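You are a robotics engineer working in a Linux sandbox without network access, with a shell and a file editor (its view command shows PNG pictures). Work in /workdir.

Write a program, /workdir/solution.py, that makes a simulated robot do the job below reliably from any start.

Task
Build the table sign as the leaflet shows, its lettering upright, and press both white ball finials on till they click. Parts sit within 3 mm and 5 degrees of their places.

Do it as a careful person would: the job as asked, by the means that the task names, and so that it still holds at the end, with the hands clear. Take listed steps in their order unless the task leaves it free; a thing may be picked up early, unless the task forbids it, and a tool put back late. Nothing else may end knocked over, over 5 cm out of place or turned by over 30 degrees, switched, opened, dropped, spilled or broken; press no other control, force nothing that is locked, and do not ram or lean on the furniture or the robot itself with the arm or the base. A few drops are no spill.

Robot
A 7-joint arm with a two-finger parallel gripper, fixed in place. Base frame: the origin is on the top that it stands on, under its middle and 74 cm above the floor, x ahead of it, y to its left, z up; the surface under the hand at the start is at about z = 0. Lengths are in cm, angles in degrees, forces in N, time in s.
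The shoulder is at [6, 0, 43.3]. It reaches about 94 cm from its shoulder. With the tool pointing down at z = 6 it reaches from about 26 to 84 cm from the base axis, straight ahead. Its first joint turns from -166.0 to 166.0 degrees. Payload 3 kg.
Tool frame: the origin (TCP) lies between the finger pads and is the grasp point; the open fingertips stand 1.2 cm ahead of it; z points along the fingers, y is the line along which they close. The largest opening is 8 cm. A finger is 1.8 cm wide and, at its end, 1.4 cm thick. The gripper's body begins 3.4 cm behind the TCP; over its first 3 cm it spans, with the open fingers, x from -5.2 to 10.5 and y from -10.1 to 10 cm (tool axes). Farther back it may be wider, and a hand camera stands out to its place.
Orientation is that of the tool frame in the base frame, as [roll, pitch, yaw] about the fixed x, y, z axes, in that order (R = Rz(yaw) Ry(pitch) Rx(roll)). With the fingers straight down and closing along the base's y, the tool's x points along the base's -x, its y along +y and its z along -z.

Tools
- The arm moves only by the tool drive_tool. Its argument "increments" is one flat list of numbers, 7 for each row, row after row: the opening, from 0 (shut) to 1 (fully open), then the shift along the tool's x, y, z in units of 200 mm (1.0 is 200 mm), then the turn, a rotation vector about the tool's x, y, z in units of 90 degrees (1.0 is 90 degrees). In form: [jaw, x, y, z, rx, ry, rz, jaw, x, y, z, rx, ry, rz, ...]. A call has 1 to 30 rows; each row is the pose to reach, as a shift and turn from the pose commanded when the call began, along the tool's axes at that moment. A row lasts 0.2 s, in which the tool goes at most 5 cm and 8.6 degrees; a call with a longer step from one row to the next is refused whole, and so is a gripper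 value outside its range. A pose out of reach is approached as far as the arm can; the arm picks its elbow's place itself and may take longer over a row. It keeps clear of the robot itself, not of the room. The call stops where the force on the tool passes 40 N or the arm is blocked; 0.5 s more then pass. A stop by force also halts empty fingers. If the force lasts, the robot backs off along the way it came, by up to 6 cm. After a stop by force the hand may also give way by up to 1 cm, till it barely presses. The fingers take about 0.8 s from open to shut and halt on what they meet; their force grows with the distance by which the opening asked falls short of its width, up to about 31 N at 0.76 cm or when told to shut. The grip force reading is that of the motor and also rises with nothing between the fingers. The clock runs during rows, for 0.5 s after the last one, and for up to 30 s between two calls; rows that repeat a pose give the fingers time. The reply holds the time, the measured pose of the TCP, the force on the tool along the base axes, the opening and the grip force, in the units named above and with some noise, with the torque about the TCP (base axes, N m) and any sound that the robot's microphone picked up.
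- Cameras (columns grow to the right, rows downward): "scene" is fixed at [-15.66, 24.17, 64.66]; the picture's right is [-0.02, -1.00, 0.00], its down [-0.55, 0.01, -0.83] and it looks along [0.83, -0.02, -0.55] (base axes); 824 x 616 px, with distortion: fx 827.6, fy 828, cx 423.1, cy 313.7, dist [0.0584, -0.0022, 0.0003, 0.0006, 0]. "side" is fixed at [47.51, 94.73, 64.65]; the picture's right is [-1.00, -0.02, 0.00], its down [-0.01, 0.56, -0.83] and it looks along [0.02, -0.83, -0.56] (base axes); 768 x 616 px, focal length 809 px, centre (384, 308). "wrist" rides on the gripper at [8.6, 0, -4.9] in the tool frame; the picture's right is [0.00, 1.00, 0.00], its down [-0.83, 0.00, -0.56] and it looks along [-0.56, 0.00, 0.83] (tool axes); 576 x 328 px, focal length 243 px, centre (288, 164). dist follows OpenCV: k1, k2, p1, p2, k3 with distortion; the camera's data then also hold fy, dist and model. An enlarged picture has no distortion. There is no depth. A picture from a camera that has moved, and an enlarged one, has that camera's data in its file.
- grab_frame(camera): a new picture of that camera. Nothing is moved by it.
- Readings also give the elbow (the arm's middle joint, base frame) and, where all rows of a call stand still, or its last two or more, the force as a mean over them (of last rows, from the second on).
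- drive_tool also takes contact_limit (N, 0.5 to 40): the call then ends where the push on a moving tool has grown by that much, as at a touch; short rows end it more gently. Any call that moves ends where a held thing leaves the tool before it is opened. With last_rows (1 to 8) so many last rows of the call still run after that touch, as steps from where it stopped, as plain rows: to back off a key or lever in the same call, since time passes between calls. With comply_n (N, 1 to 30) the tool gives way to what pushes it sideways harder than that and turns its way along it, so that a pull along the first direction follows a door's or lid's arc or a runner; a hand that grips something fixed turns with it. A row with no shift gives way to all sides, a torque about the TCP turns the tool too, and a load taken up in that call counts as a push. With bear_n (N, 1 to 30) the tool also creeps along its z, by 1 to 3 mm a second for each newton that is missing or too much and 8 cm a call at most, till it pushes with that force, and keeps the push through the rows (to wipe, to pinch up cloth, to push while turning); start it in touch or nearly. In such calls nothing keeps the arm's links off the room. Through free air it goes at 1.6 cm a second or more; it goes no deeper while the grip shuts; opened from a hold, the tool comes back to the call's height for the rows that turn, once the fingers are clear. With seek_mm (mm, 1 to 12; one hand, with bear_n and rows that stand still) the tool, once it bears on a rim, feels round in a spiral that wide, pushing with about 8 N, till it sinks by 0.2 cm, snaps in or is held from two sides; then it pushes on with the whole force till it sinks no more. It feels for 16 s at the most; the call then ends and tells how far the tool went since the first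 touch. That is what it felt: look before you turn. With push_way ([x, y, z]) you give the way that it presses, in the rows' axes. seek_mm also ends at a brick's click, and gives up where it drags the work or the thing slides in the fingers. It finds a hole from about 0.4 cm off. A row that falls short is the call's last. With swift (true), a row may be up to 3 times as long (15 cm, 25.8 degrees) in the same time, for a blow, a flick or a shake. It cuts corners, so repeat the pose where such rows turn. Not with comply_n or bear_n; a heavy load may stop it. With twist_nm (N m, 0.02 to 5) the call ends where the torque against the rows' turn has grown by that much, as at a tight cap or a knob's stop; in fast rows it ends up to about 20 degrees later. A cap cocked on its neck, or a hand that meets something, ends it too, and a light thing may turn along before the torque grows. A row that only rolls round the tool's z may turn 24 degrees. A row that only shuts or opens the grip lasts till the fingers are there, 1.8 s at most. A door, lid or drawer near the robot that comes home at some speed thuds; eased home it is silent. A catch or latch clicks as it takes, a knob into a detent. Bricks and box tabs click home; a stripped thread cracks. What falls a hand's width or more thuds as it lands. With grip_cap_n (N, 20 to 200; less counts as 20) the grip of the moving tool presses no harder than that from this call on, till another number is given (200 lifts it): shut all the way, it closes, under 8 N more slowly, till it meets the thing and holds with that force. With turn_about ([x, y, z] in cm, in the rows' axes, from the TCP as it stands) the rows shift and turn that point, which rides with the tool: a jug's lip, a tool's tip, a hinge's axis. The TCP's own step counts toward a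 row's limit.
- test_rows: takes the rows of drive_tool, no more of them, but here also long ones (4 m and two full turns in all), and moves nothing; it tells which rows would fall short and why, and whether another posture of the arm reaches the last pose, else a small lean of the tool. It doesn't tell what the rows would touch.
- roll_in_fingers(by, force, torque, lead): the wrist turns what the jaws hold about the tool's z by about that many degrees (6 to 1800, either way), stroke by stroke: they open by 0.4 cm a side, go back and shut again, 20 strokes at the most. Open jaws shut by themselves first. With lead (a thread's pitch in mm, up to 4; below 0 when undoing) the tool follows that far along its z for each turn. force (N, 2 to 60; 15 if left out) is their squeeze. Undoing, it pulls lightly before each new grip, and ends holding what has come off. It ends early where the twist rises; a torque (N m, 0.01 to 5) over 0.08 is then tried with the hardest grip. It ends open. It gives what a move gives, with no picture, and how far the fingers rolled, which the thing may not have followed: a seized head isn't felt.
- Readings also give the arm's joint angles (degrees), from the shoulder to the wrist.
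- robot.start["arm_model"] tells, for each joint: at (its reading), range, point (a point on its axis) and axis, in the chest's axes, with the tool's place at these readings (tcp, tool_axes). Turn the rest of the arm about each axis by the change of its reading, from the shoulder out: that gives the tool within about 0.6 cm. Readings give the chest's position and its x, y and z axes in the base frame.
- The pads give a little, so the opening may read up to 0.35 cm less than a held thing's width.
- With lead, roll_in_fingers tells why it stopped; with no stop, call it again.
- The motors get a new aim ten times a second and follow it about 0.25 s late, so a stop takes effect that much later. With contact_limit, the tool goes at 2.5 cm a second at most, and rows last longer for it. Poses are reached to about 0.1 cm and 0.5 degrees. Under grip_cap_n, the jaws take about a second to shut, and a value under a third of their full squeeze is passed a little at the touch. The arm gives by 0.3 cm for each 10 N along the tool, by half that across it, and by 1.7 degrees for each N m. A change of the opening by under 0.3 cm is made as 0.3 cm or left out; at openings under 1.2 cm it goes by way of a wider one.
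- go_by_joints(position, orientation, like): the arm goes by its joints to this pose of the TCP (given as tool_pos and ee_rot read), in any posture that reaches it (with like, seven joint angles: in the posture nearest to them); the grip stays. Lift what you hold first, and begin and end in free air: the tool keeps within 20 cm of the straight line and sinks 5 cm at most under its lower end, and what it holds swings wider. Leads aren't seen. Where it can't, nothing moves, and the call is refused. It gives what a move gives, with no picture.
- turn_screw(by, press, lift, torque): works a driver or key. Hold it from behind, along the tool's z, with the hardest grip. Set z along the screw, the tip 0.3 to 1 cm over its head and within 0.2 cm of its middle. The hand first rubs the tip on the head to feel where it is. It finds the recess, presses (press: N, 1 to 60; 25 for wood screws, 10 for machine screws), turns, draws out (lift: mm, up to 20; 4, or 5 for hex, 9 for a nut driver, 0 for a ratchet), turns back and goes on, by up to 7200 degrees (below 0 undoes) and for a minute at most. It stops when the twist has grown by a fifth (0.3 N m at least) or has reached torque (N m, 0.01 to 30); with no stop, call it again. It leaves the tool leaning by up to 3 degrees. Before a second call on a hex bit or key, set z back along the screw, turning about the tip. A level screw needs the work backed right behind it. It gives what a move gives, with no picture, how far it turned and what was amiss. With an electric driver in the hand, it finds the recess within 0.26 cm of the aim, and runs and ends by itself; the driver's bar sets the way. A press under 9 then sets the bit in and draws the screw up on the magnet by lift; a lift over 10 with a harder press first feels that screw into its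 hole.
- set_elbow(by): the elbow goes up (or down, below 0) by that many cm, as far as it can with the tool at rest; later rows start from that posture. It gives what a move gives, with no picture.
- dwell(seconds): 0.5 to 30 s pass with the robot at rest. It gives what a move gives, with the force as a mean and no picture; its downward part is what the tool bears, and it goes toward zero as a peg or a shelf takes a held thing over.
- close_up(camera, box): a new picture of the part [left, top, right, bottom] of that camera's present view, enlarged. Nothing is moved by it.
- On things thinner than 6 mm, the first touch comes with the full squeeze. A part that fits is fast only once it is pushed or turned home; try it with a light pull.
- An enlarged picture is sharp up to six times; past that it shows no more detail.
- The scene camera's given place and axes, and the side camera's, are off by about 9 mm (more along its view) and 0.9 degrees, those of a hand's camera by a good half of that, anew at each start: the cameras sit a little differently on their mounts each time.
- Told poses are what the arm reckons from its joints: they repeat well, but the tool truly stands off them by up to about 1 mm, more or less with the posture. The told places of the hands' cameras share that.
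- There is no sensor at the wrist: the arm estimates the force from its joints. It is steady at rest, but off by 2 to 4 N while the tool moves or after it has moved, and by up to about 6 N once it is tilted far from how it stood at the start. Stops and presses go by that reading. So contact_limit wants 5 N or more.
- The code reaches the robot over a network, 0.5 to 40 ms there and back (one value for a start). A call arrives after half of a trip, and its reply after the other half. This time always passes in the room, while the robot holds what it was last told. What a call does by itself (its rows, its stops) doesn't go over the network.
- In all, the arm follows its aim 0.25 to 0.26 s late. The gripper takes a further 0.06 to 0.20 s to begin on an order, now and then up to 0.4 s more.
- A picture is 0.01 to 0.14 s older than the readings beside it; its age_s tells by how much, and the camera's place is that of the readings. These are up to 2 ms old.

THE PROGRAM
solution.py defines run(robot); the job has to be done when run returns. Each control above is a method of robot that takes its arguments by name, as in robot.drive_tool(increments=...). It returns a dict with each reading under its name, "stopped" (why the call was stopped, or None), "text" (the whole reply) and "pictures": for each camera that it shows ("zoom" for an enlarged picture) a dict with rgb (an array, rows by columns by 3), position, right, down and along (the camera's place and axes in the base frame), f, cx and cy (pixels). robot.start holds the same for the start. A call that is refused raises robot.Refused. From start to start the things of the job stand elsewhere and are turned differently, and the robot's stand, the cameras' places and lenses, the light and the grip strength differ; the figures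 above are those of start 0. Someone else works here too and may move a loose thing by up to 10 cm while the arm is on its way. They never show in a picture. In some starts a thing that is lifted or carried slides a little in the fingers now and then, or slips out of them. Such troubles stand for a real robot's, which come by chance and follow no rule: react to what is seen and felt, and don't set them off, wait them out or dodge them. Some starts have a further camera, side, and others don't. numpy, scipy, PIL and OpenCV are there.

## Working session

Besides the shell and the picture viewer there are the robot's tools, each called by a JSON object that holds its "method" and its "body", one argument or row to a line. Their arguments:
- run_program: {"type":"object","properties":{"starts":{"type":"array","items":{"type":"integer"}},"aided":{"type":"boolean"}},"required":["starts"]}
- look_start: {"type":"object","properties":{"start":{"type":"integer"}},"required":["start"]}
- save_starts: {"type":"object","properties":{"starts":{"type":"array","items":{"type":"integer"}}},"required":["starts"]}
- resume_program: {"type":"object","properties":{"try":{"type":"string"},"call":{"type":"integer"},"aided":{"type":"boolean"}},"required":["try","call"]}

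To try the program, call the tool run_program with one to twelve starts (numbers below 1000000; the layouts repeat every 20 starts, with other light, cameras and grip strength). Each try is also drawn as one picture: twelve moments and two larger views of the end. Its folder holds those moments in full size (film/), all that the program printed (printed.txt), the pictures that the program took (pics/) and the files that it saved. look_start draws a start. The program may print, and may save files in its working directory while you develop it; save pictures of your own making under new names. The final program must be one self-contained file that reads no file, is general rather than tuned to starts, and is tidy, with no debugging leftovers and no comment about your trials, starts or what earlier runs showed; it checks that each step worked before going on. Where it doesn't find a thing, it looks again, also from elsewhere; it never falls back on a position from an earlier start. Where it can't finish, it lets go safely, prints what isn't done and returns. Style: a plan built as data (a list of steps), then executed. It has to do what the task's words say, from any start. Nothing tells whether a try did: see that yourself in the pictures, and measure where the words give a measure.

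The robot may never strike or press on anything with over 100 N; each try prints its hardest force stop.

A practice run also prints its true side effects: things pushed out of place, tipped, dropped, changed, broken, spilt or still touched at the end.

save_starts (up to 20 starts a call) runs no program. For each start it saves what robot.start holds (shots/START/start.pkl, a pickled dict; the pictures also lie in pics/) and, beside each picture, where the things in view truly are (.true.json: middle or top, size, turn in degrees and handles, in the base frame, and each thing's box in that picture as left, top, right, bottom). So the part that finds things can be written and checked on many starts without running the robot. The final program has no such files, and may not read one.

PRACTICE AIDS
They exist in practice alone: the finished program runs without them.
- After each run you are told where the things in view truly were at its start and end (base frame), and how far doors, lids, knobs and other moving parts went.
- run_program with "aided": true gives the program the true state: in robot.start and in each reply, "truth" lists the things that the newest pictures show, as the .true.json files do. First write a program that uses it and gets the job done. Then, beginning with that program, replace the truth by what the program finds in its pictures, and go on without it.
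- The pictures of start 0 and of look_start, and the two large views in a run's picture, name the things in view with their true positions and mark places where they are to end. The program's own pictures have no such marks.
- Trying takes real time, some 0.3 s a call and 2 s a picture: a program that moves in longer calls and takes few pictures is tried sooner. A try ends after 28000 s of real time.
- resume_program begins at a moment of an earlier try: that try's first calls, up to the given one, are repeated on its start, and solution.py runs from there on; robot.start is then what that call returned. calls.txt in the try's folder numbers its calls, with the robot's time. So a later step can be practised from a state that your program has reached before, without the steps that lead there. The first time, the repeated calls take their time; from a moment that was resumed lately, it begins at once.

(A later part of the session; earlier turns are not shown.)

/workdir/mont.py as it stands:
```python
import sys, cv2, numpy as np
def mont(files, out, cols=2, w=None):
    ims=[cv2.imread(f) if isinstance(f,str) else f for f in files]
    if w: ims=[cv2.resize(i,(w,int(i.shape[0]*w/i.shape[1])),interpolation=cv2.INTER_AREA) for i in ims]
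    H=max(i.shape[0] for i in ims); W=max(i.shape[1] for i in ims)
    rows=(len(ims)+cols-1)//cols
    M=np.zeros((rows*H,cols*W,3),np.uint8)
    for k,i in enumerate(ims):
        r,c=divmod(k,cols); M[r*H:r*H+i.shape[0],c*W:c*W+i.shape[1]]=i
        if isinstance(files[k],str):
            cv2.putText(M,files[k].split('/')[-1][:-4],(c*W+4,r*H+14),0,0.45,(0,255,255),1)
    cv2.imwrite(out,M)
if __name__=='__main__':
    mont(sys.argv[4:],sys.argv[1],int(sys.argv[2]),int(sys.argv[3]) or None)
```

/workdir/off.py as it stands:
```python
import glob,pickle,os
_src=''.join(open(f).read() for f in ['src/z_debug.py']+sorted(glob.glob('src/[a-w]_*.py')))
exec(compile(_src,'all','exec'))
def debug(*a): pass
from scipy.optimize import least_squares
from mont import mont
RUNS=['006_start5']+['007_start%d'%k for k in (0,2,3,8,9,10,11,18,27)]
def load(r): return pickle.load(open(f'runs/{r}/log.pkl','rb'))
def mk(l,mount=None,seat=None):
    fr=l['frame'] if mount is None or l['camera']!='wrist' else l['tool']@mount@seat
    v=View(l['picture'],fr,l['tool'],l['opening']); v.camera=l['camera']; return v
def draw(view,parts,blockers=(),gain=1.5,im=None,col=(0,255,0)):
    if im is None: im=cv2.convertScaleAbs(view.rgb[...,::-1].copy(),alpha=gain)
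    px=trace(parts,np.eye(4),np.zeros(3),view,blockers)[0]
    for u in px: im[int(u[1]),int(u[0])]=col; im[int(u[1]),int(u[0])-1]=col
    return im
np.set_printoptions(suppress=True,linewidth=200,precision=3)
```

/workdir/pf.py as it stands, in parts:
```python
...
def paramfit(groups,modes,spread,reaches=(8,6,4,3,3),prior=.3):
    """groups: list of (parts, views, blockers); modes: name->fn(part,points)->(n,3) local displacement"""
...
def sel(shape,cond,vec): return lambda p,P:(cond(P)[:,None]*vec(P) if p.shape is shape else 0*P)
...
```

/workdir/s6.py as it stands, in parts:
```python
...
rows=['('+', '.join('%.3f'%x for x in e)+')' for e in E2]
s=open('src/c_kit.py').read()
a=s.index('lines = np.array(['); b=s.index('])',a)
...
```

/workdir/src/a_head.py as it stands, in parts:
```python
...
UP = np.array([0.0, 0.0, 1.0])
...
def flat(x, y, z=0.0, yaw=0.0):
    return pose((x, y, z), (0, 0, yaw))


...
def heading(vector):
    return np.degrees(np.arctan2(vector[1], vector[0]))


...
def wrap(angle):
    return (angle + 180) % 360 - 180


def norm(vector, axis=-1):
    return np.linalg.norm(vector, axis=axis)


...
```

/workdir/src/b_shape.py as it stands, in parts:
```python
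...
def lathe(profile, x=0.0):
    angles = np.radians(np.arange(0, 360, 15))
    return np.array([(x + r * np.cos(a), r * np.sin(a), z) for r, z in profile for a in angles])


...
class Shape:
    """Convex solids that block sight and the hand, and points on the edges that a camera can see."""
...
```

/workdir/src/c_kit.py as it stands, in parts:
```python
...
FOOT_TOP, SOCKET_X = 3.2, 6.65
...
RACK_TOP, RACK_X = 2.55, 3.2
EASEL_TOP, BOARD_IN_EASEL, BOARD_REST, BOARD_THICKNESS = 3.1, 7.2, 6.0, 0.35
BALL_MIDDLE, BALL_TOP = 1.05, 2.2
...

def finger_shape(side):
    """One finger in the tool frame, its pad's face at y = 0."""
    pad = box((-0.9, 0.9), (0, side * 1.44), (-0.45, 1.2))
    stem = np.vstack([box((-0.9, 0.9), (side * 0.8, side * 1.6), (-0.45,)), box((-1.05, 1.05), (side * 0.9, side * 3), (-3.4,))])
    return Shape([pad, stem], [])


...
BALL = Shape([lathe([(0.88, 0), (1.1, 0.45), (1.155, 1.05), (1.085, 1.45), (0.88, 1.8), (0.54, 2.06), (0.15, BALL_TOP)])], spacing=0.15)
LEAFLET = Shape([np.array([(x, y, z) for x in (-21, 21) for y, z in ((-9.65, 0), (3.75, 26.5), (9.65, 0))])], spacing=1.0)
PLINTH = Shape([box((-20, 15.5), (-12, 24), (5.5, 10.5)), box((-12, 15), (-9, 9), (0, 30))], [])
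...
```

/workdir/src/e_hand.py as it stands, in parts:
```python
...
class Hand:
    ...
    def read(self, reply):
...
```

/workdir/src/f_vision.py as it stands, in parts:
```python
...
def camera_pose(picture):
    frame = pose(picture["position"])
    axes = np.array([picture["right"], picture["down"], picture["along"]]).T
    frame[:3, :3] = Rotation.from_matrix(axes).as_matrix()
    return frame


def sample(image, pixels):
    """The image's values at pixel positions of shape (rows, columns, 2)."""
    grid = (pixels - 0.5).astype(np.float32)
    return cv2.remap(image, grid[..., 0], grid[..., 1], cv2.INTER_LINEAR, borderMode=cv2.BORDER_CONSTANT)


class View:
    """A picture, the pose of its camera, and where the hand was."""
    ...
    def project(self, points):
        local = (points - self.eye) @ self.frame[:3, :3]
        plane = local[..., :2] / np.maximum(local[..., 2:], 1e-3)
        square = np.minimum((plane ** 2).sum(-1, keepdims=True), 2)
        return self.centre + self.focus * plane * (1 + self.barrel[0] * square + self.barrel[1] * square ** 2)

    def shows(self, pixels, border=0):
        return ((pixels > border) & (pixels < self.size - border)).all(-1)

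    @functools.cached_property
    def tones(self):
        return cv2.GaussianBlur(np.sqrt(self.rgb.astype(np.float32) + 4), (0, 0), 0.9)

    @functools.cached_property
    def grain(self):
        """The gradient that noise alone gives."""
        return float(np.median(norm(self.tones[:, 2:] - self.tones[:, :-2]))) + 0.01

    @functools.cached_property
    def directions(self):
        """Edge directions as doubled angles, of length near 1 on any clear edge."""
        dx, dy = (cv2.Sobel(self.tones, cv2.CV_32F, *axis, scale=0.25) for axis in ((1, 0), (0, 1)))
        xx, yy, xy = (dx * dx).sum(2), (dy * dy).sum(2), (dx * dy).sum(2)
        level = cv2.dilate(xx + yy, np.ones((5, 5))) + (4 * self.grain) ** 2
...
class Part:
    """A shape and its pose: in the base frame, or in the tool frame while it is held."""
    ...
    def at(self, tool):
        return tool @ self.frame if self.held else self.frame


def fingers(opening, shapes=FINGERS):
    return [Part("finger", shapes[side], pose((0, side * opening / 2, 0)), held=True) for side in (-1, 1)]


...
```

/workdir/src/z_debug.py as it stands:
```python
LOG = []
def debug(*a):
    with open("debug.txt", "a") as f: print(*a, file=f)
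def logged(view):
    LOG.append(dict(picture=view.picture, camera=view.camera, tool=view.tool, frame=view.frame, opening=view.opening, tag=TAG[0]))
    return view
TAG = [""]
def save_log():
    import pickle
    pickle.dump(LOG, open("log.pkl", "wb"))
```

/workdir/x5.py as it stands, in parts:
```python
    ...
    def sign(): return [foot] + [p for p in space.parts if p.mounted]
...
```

View /workdir/tmp/m.png

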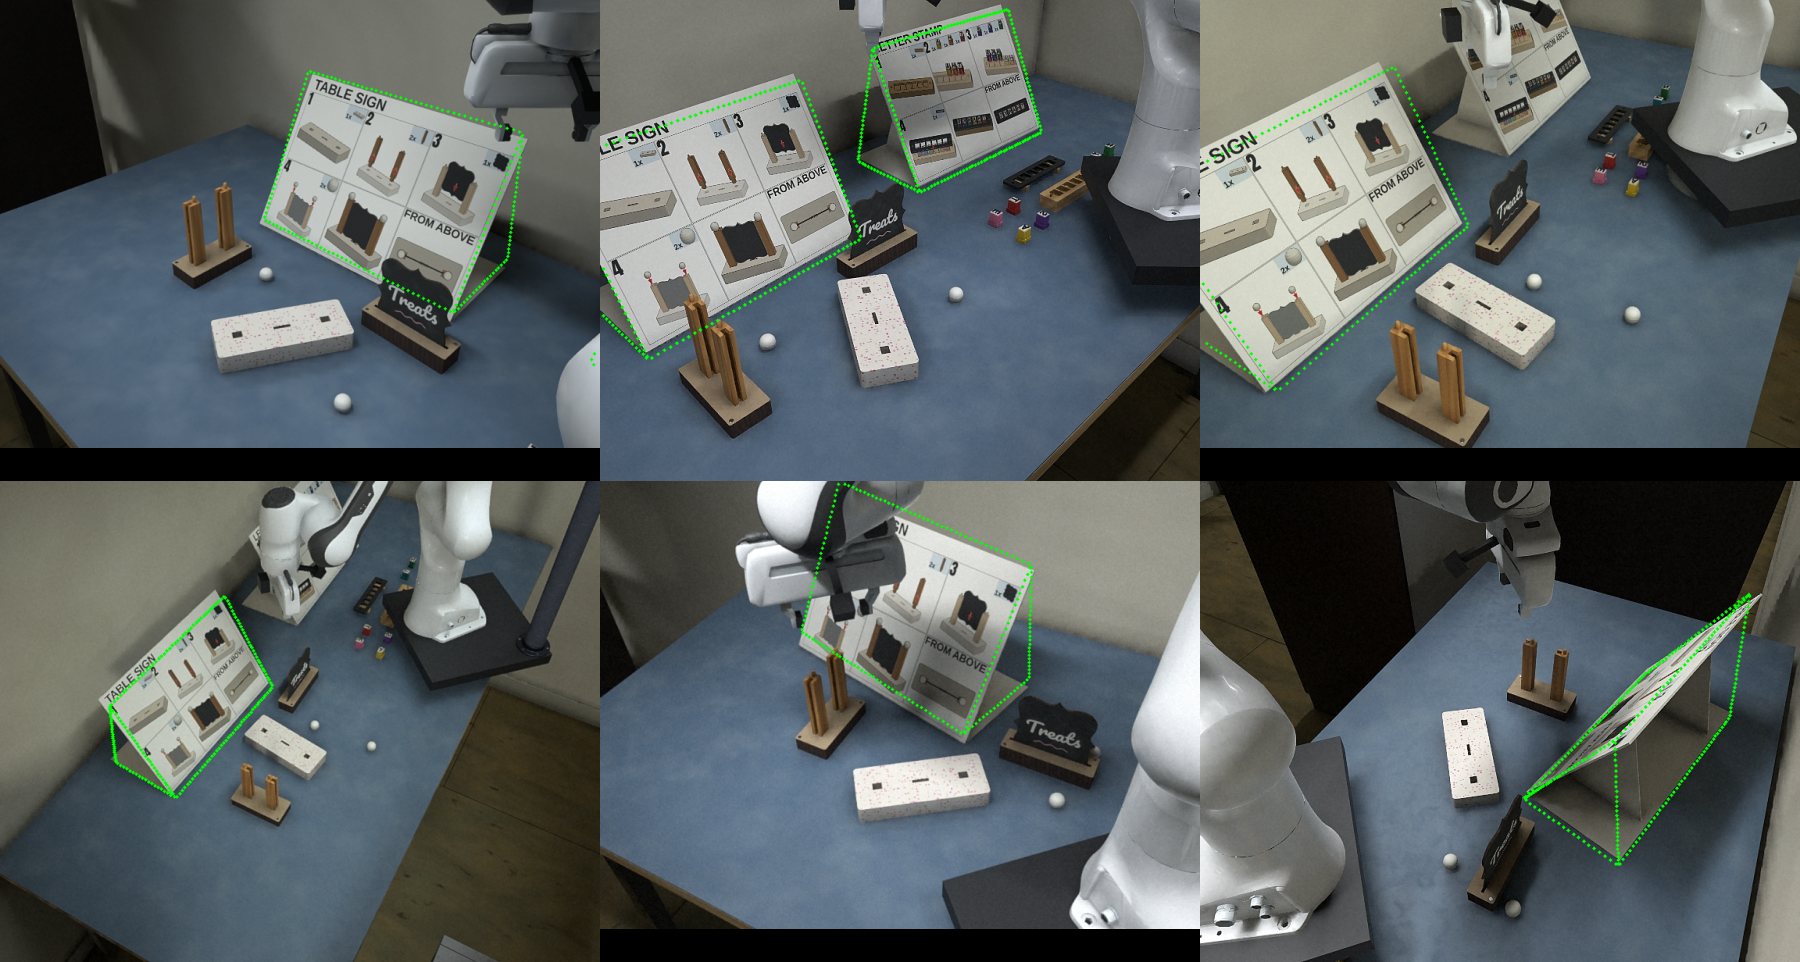

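```bash
cd /workdir && python3 - <<'EOF'
s=open('src/c_kit.py').read()
a=s.index('LEAFLET = '); b=s.index('PLINTH')
s=s[:a]+'LEAFLET = leaflet_shape()\n'+s[b:]
s=s.replace('def finger_shape','''def leaflet_shape():
    """A card that leans back over a base plate, its print toward -y."""
    front, ridge, back = (-9.65, 0), (5.0, 26.5), (9.65, 0)
    corners = np.array([(x, y, z) for x in (-21, 21) for y, z in (front, ridge, back)], float)
    pairs = ((0, 3), (1, 4), (2, 5), (0, 1), (3, 4), (0, 2), (3, 5))
    return Shape([corners], [(corners[a], corners[b], UP, UP, True) for a, b in pairs], 0.7)


def finger_shape''')
open('src/c_kit.py','w').write(s)
EOF
cat > s15.py <<'EOF'
exec(open('off.py').read()); exec(open('pf.py').read())
M=pickle.load(open('tmp/M2.pkl','rb')); groups=[]
for k,r in enumerate(RUNS):
    L=load(r); T=L[0]['parts']
    if 'leaflet' not in T: continue
    vs=[mk(l,M[k],L[0]['seat']) for l in L[1:] if l['tag']=='wide']
    groups.append(([Part('l',LEAFLET,T['leaflet'][0])],vs,fingers(8)+fingers(3)))
A=lambda P:P[:,0]<99
modes=dict(ridgey=sel(LEAFLET,A,lambda P:P[:,2:]/26.5*(0,1,0)),ridgez=sel(LEAFLET,A,lambda P:P[:,2:]/26.5*(0,0,1)),fronty=sel(LEAFLET,lambda P:(P[:,2]>0)|(P[:,1]<-9.6),lambda P:(1-P[:,2:]/26.5)*(0,1,0)),
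 frontz=sel(LEAFLET,lambda P:(P[:,2]>0)|(P[:,1]<-9.6),lambda P:(1-P[:,2:]/26.5)*(0,0,1)),back=sel(LEAFLET,lambda P:P[:,1]>9.6,lambda P:0*P+(0,1,0)),w=sel(LEAFLET,lambda P:(abs(P[:,0])>20.9)&(P[:,2]>0),lambda P:np.sign(P)*(1,0,0)),wb=sel(LEAFLET,lambda P:(abs(P[:,0])>20.9)&(P[:,2]==0),lambda P:np.sign(P)*(1,0,0)))
paramfit(groups,modes,(.1,.1,.02,.1,.1,.4),(20,14,10,6,4,3,3),1)
mont([draw(v,g[0],g[2],1.0,col=(0,0,255)) for g in groups[:3] for v in g[1]],'tmp/m.png',3)
EOF
python3 s15.py
```

```text
  ridgey 0.514 +- 0.045
  ridgez -0.067 +- 0.022
  fronty -0.023 +- 0.039
  frontz 0.369 +- 0.023
  back 0.123 +- 0.050
  w 0.103 +- 0.013
  wb 0.012 +- 0.019
[[ 0.058 -0.054  0.023 -0.124 -0.006 -0.172]
 [-0.039 -0.08  -0.024 -0.089  0.029  0.187]
 [-0.046 -0.137  0.006  0.049  0.059 -0.522]
 [ 0.046  0.062  0.005 -0.071  0.167  0.514]
 [-0.239  0.117 -0.015  0.061 -0.005 -0.234]
 [ 0.062  0.037  0.009 -0.056 -0.047  0.353]
 [ 0.095 -0.017 -0.002  0.005  0.031  0.118]] res 0.15161793013371772
```

View /workdir/tmp/m.png

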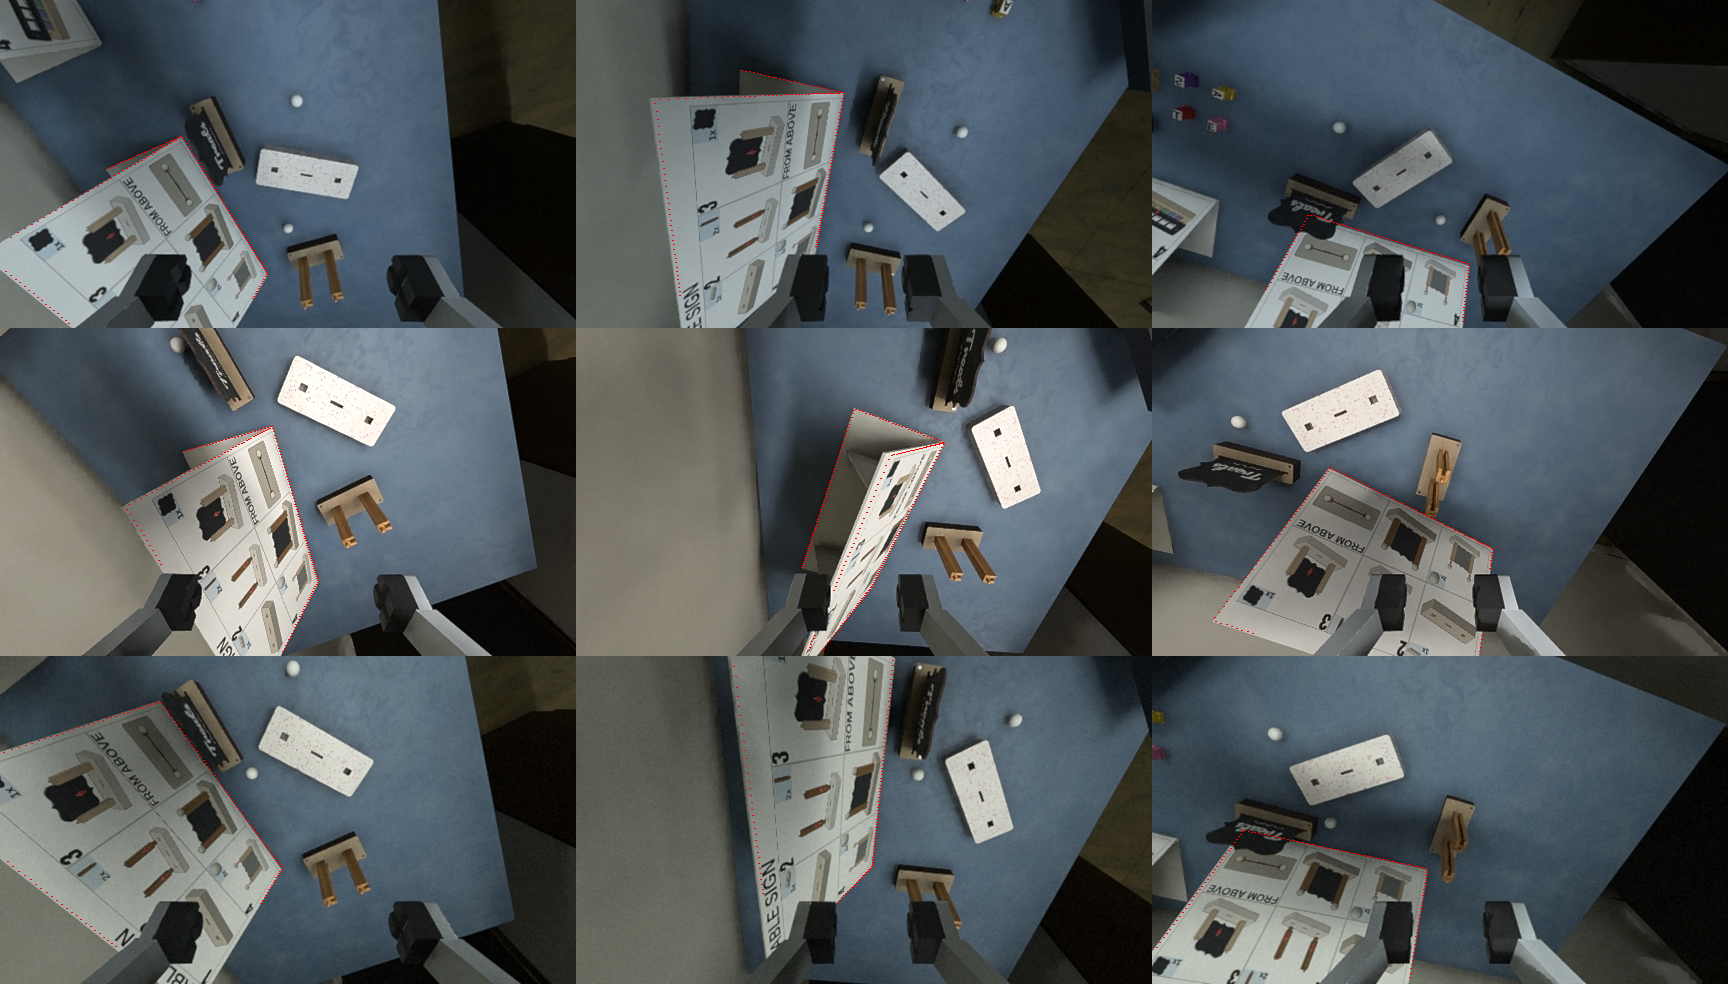

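```bash
cd /workdir && python3 - <<'EOF'
s=open('src/c_kit.py').read()
s=s.replace("front, ridge, back = (-9.65, 0), (5.0, 26.5), (9.65, 0)","front, ridge, back = (-9.65, 0.35), (5.5, 26.45), (9.75, 0.1)")
open('src/c_kit.py','w').write(s)
EOF
cat > src/fa_spot.py <<'EOF'


# ---------------------------------------------------------------- spotting things in wide pictures

Pattern = namedtuple("Pattern", "outlines cell yaws")
"""Level outlines, each a height and corners that have the brighter side on their left; the search's steps."""


def oblong(length, width, x=0.0):
    return np.array([(1, 1), (-1, 1), (-1, -1), (1, -1), (1, 1)]) * (length / 2, width / 2) + (x, 0)


PATTERNS = {
    "foot": Pattern([(FOOT_TOP, oblong(20, 8)), (FOOT_TOP, oblong(2.56, 0.52)[::-1])]
                    + [(FOOT_TOP, oblong(1.44, 1.24, x)[::-1]) for x in (-SOCKET_X, SOCKET_X)], 0.4, range(0, 180, 4)),
    "rack": Pattern([(RACK_TOP, oblong(13, 6))], 0.4, range(0, 180, 5)),
    "easel": Pattern([(EASEL_TOP, oblong(15, 4.45))], 0.4, range(0, 180, 5)),
    "finial": Pattern([(BALL_MIDDLE, lathe([(1.2, 0)])[np.arange(25) % 24, :2])], 0.25, [0]),
    "leaflet": Pattern([(0.35, [(-21, -8), (-21, -9.65), (21, -9.65), (21, -8)]), (26.45, [(21, 5.5), (-21, 5.5)])]
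                       + [(z, [(x, y - x / 7), (x, y + x / 7)]) for z, y in ((7, -5.8), (18, 0.6)) for x in (-21, 21)],
                       0.7, range(0, 360, 3)),
}


def slopes(views, grid, height):
    """Which way things get brighter and redder, on a level plane as the views show it."""
    points = np.dstack([grid, np.full(grid.shape[:2], height)])
    total = np.zeros(grid.shape, np.float32)
    for view in views:
        pixels = view.project(points)
        plane = cv2.GaussianBlur(sample(view.warmth, pixels), (0, 0), 0.7)
        slope = np.dstack([cv2.Sobel(plane, cv2.CV_32F, *axis, scale=0.25) for axis in ((1, 0), (0, 1))])
        seen = cv2.erode(view.shows(pixels, 2).astype(np.uint8), np.ones((7, 7)))
        total += slope * (seen / (norm(slope) + 0.08))[..., None]
    return total / len(views)


def spot(pattern, views, middle, radius):
    """Yields the poses where the pattern's outlines fit best, each with its score."""
    steps = np.arange(-radius, radius, pattern.cell)
    grid = np.dstack(np.meshgrid(steps, steps)) + middle[:2]
    strokes = {}
    for height, corners in pattern.outlines:
        for a, b in zip(np.array(corners, float), corners[1:]):
            count = int(np.ceil(2 * norm(b - a) / pattern.cell))
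            left = np.array([a[1] - b[1], b[0] - a[0]]) / count
            strokes.setdefault(height, []).extend((a + (k + 0.5) / count * (b - a), left) for k in range(count))
    strokes = {height: np.array(rows) for height, rows in strokes.items()}
    length = sum(norm(rows[:, 1]).sum() for rows in strokes.values())
    maps = {height: cv2.split(slopes(views, grid, height)) for height in strokes}
    best, turns = np.full(grid.shape[:2], -1.0), np.zeros(grid.shape[:2])
    for yaw in pattern.yaws:
        score = 0
        for height, rows in strokes.items():
            points, normals = (rows @ flat(0, 0, 0, yaw)[:2, :2].T).transpose(1, 0, 2)
            cells = np.round(points / pattern.cell).astype(int)
            half = np.abs(cells).max()
            for image, weights in zip(maps[height], normals.T):
                kernel = np.zeros((2 * half + 1, 2 * half + 1), np.float32)
                np.add.at(kernel, (half + cells[:, 1], half + cells[:, 0]), weights / length)
                score = score + cv2.filter2D(image, -1, kernel, borderType=cv2.BORDER_CONSTANT)
        turns[score > best] = yaw
        best = np.maximum(best, score)
    while best.max() > 0.15:
        cell = np.unravel_index(best.argmax(), best.shape)
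        yield flat(*grid[cell], 0, turns[cell]), best[cell]
        best[norm(grid - grid[cell]) < 7 * pattern.cell] = 0
EOF
python3 - <<'EOF'
s=open('/workdir/src/f_vision.py').read()
s=s.replace('''    @functools.cached_property
    def grain''','''    @functools.cached_property
    def warmth(self):
        """High on everything white or wooden, low on the table and on what is dark."""
        return 2 * np.log(self.tones[..., 0]) - 0.8 * np.log(self.tones[..., 2])

    @functools.cached_property
    def grain''')
open('/workdir/src/f_vision.py','w').write(s)
s=open('/workdir/off.py').read()
s=s.replace("src/[a-w]_*.py","src/[a-w]*_*.py"); open('/workdir/off.py','w').write(s)
EOF
cat > s16.py <<'EOF'
exec(open('off.py').read())
import time
M=pickle.load(open('tmp/M2.pkl','rb'))
names=dict(foot='foot',rack='rack',easel='easel',finial='ball',leaflet='leaflet')
for k,r in enumerate(RUNS):
    L=load(r); T=L[0]['parts']; vs=[mk(l,M[k],L[0]['seat']) for l in L[1:] if l['tag']=='wide']
    out=[]; t=time.time()
    for n,tn in names.items():
        if tn not in T: continue
        o=[]
        for views in ([vs] if n=='leaflet' else [[v] for v in vs]):
            c=list(itertools.islice(spot(PATTERNS[n],views,np.array([6,0]),90),12))
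            for f in T[tn][:1 if n=='leaflet' else 2]:
                hit=[(i,s) for i,(g,s) in enumerate(c) if norm((g-f)[:2,3])<(2.5 if n=='leaflet' else 1) and (n=='finial' or abs(wrap(2*(heading(g[:3,0])-heading(f[:3,0]))))<12)]
                o.append('%d:%.2f'%hit[0] if hit else '--')
        out.append(n+' '+' '.join(o))
    print(r,' | '.join(out),round(time.time()-t))
EOF
python3 s16.py
```

```text
006_start5 foot 0:0.79 0:0.77 0:0.79 | rack 0:0.70 0:0.71 0:0.54 | easel 0:0.77 0:0.74 1:0.53 | finial 1:0.79 0:0.82 0:0.77 1:0.75 1:0.81 0:0.81 18
007_start0 foot 0:0.78 0:0.79 0:0.78 | rack 0:0.69 0:0.69 0:0.70 | easel 0:0.74 0:0.65 2:0.52 | finial 0:0.79 1:0.78 1:0.76 0:0.78 0:0.82 1:0.79 | leaflet 0:0.48 23
007_start2 foot 0:0.78 0:0.76 0:0.76 | rack 0:0.71 0:0.68 0:0.77 | easel 0:0.72 -- 1:0.61 | finial -- -- -- 0:0.77 1:0.76 0:0.80 18
007_start3 foot 0:0.77 0:0.68 0:0.60 | rack 0:0.74 1:0.52 0:0.66 | easel 0:0.61 0:0.53 0:0.51 | finial 1:0.79 0:0.80 0:0.77 1:0.76 0:0.83 1:0.83 17
007_start8 foot 0:0.78 0:0.79 0:0.78 | rack 0:0.72 0:0.70 0:0.77 | easel 5:0.51 2:0.50 0:0.61 | finial 0:0.76 -- -- 0:0.76 -- 0:0.79 | leaflet 0:0.48 23
007_start9 foot 0:0.78 0:0.79 0:0.79 | rack 0:0.72 0:0.69 0:0.68 | easel 0:0.72 4:0.45 1:0.49 | finial 9:0.52 0:0.82 0:0.77 1:0.77 1:0.80 0:0.82 | leaflet 0:0.48 23
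007_start10 foot 0:0.78 0:0.77 0:0.79 | rack 0:0.71 1:0.52 0:0.61 | easel 0:0.67 0:0.63 2:0.51 | finial 0:0.82 1:0.79 0:0.80 1:0.75 1:0.77 0:0.80 | leaflet 0:0.49 24
007_start11 foot 0:0.52 -- 0:0.77 | rack 0:0.71 0:0.69 0:0.75 | easel 0:0.69 -- -- | finial 0:0.82 1:0.78 0:0.79 1:0.76 -- 0:0.80 | leaflet 0:0.41 23
007_start18 foot 0:0.77 0:0.75 0:0.77 | rack 0:0.72 0:0.55 0:0.67 | easel 0:0.71 -- 7:0.48 | finial 1:0.79 0:0.79 0:0.75 1:0.73 0:0.83 1:0.82 | leaflet 0:0.39 22
007_start27 foot 0:0.76 0:0.76 0:0.76 | rack 0:0.68 0:0.61 0:0.66 | easel 0:0.65 0:0.77 1:0.53 | finial 0:0.81 1:0.78 0:0.77 1:0.76 1:0.80 0:0.81 | leaflet 0:0.36 22
```

```bash
cd /workdir && cat > s17.py <<'EOF'
exec(open('off.py').read())
import json,time
for s in range(20):
    st=pickle.load(open(f'shots/{s}/start.pkl','rb')); p=st['pictures']['scene']; v=View(p,camera_pose(p),np.eye(4),8)
    T=json.load(open(f'shots/{s}/pics/000_scene.true.json'))['things']
    g=lambda k:[np.array(t['centre'][:2]) for t in T if k in t['name']]
    tr=dict(foot=g('foot'),rack=[np.mean(g('post'),0)],easel=g('chalk'),finial=g('ball'),leaflet=g('leaflet'))
    out=[]
    for n in('foot','rack','finial','leaflet'):
        c=list(itertools.islice(spot(PATTERNS[n],[v],np.array([6,0]),90),8))
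        o=[]
        for f in tr[n]:
            hit=[(i,sc) for i,(g_,sc) in enumerate(c) if norm(g_[:2,3]-f)<5]; o.append('%d:%.2f'%hit[0] if hit else '--')
        out.append(n+' '+' '.join(o)+' (%.2f %.2f %.2f)'%tuple(x[1] for x in c[:3]))
    print(s,' | '.join(out))
EOF
python3 s17.py
```

```text
0 foot 0:0.80 (0.80 0.46 0.45) | rack 0:0.69 (0.69 0.50 0.47) | finial 0:0.83 1:0.77 (0.83 0.77 0.65) | leaflet 0:0.57 -- (0.57 0.46 0.44)
1 foot 0:0.76 (0.76 0.41 0.40) | rack 0:0.62 (0.62 0.60 0.55) | finial 1:0.80 0:0.80 (0.80 0.80 0.73) | leaflet 0:0.56 (0.56 0.43 0.38)
2 foot 0:0.76 (0.76 0.46 0.45) | rack 0:0.70 (0.70 0.55 0.53) | finial 1:0.77 0:0.82 (0.82 0.77 0.69) | leaflet  (0.60 0.43 0.41)
3 foot 0:0.76 (0.76 0.48 0.46) | rack 0:0.73 (0.73 0.60 0.56) | finial 1:0.75 2:0.74 (0.79 0.75 0.74) | leaflet  (0.51 0.47 0.41)
4 foot 0:0.78 (0.78 0.41 0.40) | rack 0:0.74 (0.74 0.55 0.51) | finial 0:0.78 1:0.74 (0.78 0.74 0.69) | leaflet  (0.59 0.55 0.55)
5 foot 0:0.76 (0.76 0.41 0.40) | rack 0:0.69 (0.69 0.54 0.52) | finial 0:0.81 1:0.77 (0.81 0.77 0.74) | leaflet  (0.64 0.55 0.49)
6 foot 0:0.72 (0.72 0.44 0.43) | rack 0:0.70 (0.70 0.55 0.52) | finial 1:0.75 0:0.76 (0.76 0.75 0.65) | leaflet  (0.68 0.48 0.46)
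7 foot 0:0.69 (0.69 0.39 0.38) | rack 0:0.71 (0.71 0.65 0.56) | finial 1:0.72 0:0.79 (0.79 0.72 0.69) | leaflet  (0.62 0.52 0.52)
8 foot 0:0.77 (0.77 0.41 0.40) | rack 0:0.69 (0.69 0.58 0.48) | finial 1:0.61 0:0.83 (0.83 0.61 0.61) | leaflet 0:0.48 (0.48 0.37 0.37)
9 foot 0:0.81 (0.81 0.44 0.42) | rack 0:0.71 (0.71 0.59 0.56) | finial -- 0:0.83 (0.83 0.71 0.64) | leaflet 0:0.46 (0.46 0.40 0.39)
10 foot 0:0.81 (0.81 0.43 0.40) | rack 0:0.68 (0.68 0.56 0.56) | finial 0:0.79 1:0.67 (0.79 0.67 0.67) | leaflet 0:0.57 (0.57 0.46 0.44)
11 foot 0:0.78 (0.78 0.43 0.40) | rack 0:0.71 (0.71 0.56 0.54) | finial 1:0.79 0:0.81 (0.81 0.79 0.66) | leaflet 0:0.60 (0.60 0.47 0.44)
12 foot 0:0.80 (0.80 0.43 0.42) | rack 1:0.55 (0.57 0.55 0.54) | finial 1:0.81 0:0.81 (0.81 0.81 0.69) | leaflet  (0.60 0.49 0.43)
13 foot 0:0.76 (0.76 0.43 0.41) | rack 0:0.71 (0.71 0.54 0.53) | finial 4:0.64 0:0.80 (0.80 0.73 0.67) | leaflet  (0.47 0.42 0.40)
14 foot 0:0.70 (0.70 0.41 0.41) | rack 0:0.68 (0.68 0.57 0.55) | finial 0:0.81 1:0.77 (0.81 0.77 0.66) | leaflet  (0.57 0.53 0.49)
15 foot 0:0.80 (0.80 0.44 0.42) | rack 0:0.71 (0.71 0.57 0.53) | finial 0:0.83 1:0.82 (0.83 0.82 0.72) | leaflet  (0.63 0.48 0.43)
16 foot 0:0.74 (0.74 0.43 0.41) | rack 0:0.72 (0.72 0.55 0.53) | finial 0:0.81 1:0.78 (0.81 0.78 0.70) | leaflet  (0.60 0.46 0.45)
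17 foot 0:0.79 (0.79 0.39 0.39) | rack 0:0.71 (0.71 0.55 0.54) | finial 1:0.76 0:0.78 (0.78 0.76 0.71) | leaflet 0:0.59 (0.59 0.50 0.50)
18 foot 0:0.76 (0.76 0.47 0.41) | rack 0:0.72 (0.72 0.60 0.60) | finial 1:0.80 0:0.80 (0.80 0.80 0.72) | leaflet 0:0.60 (0.60 0.52 0.48)
19 foot 0:0.79 (0.79 0.47 0.45) | rack 0:0.71 (0.71 0.56 0.55) | finial 0:0.81 1:0.79 (0.81 0.79 0.70) | leaflet  (0.57 0.48 0.42)
```

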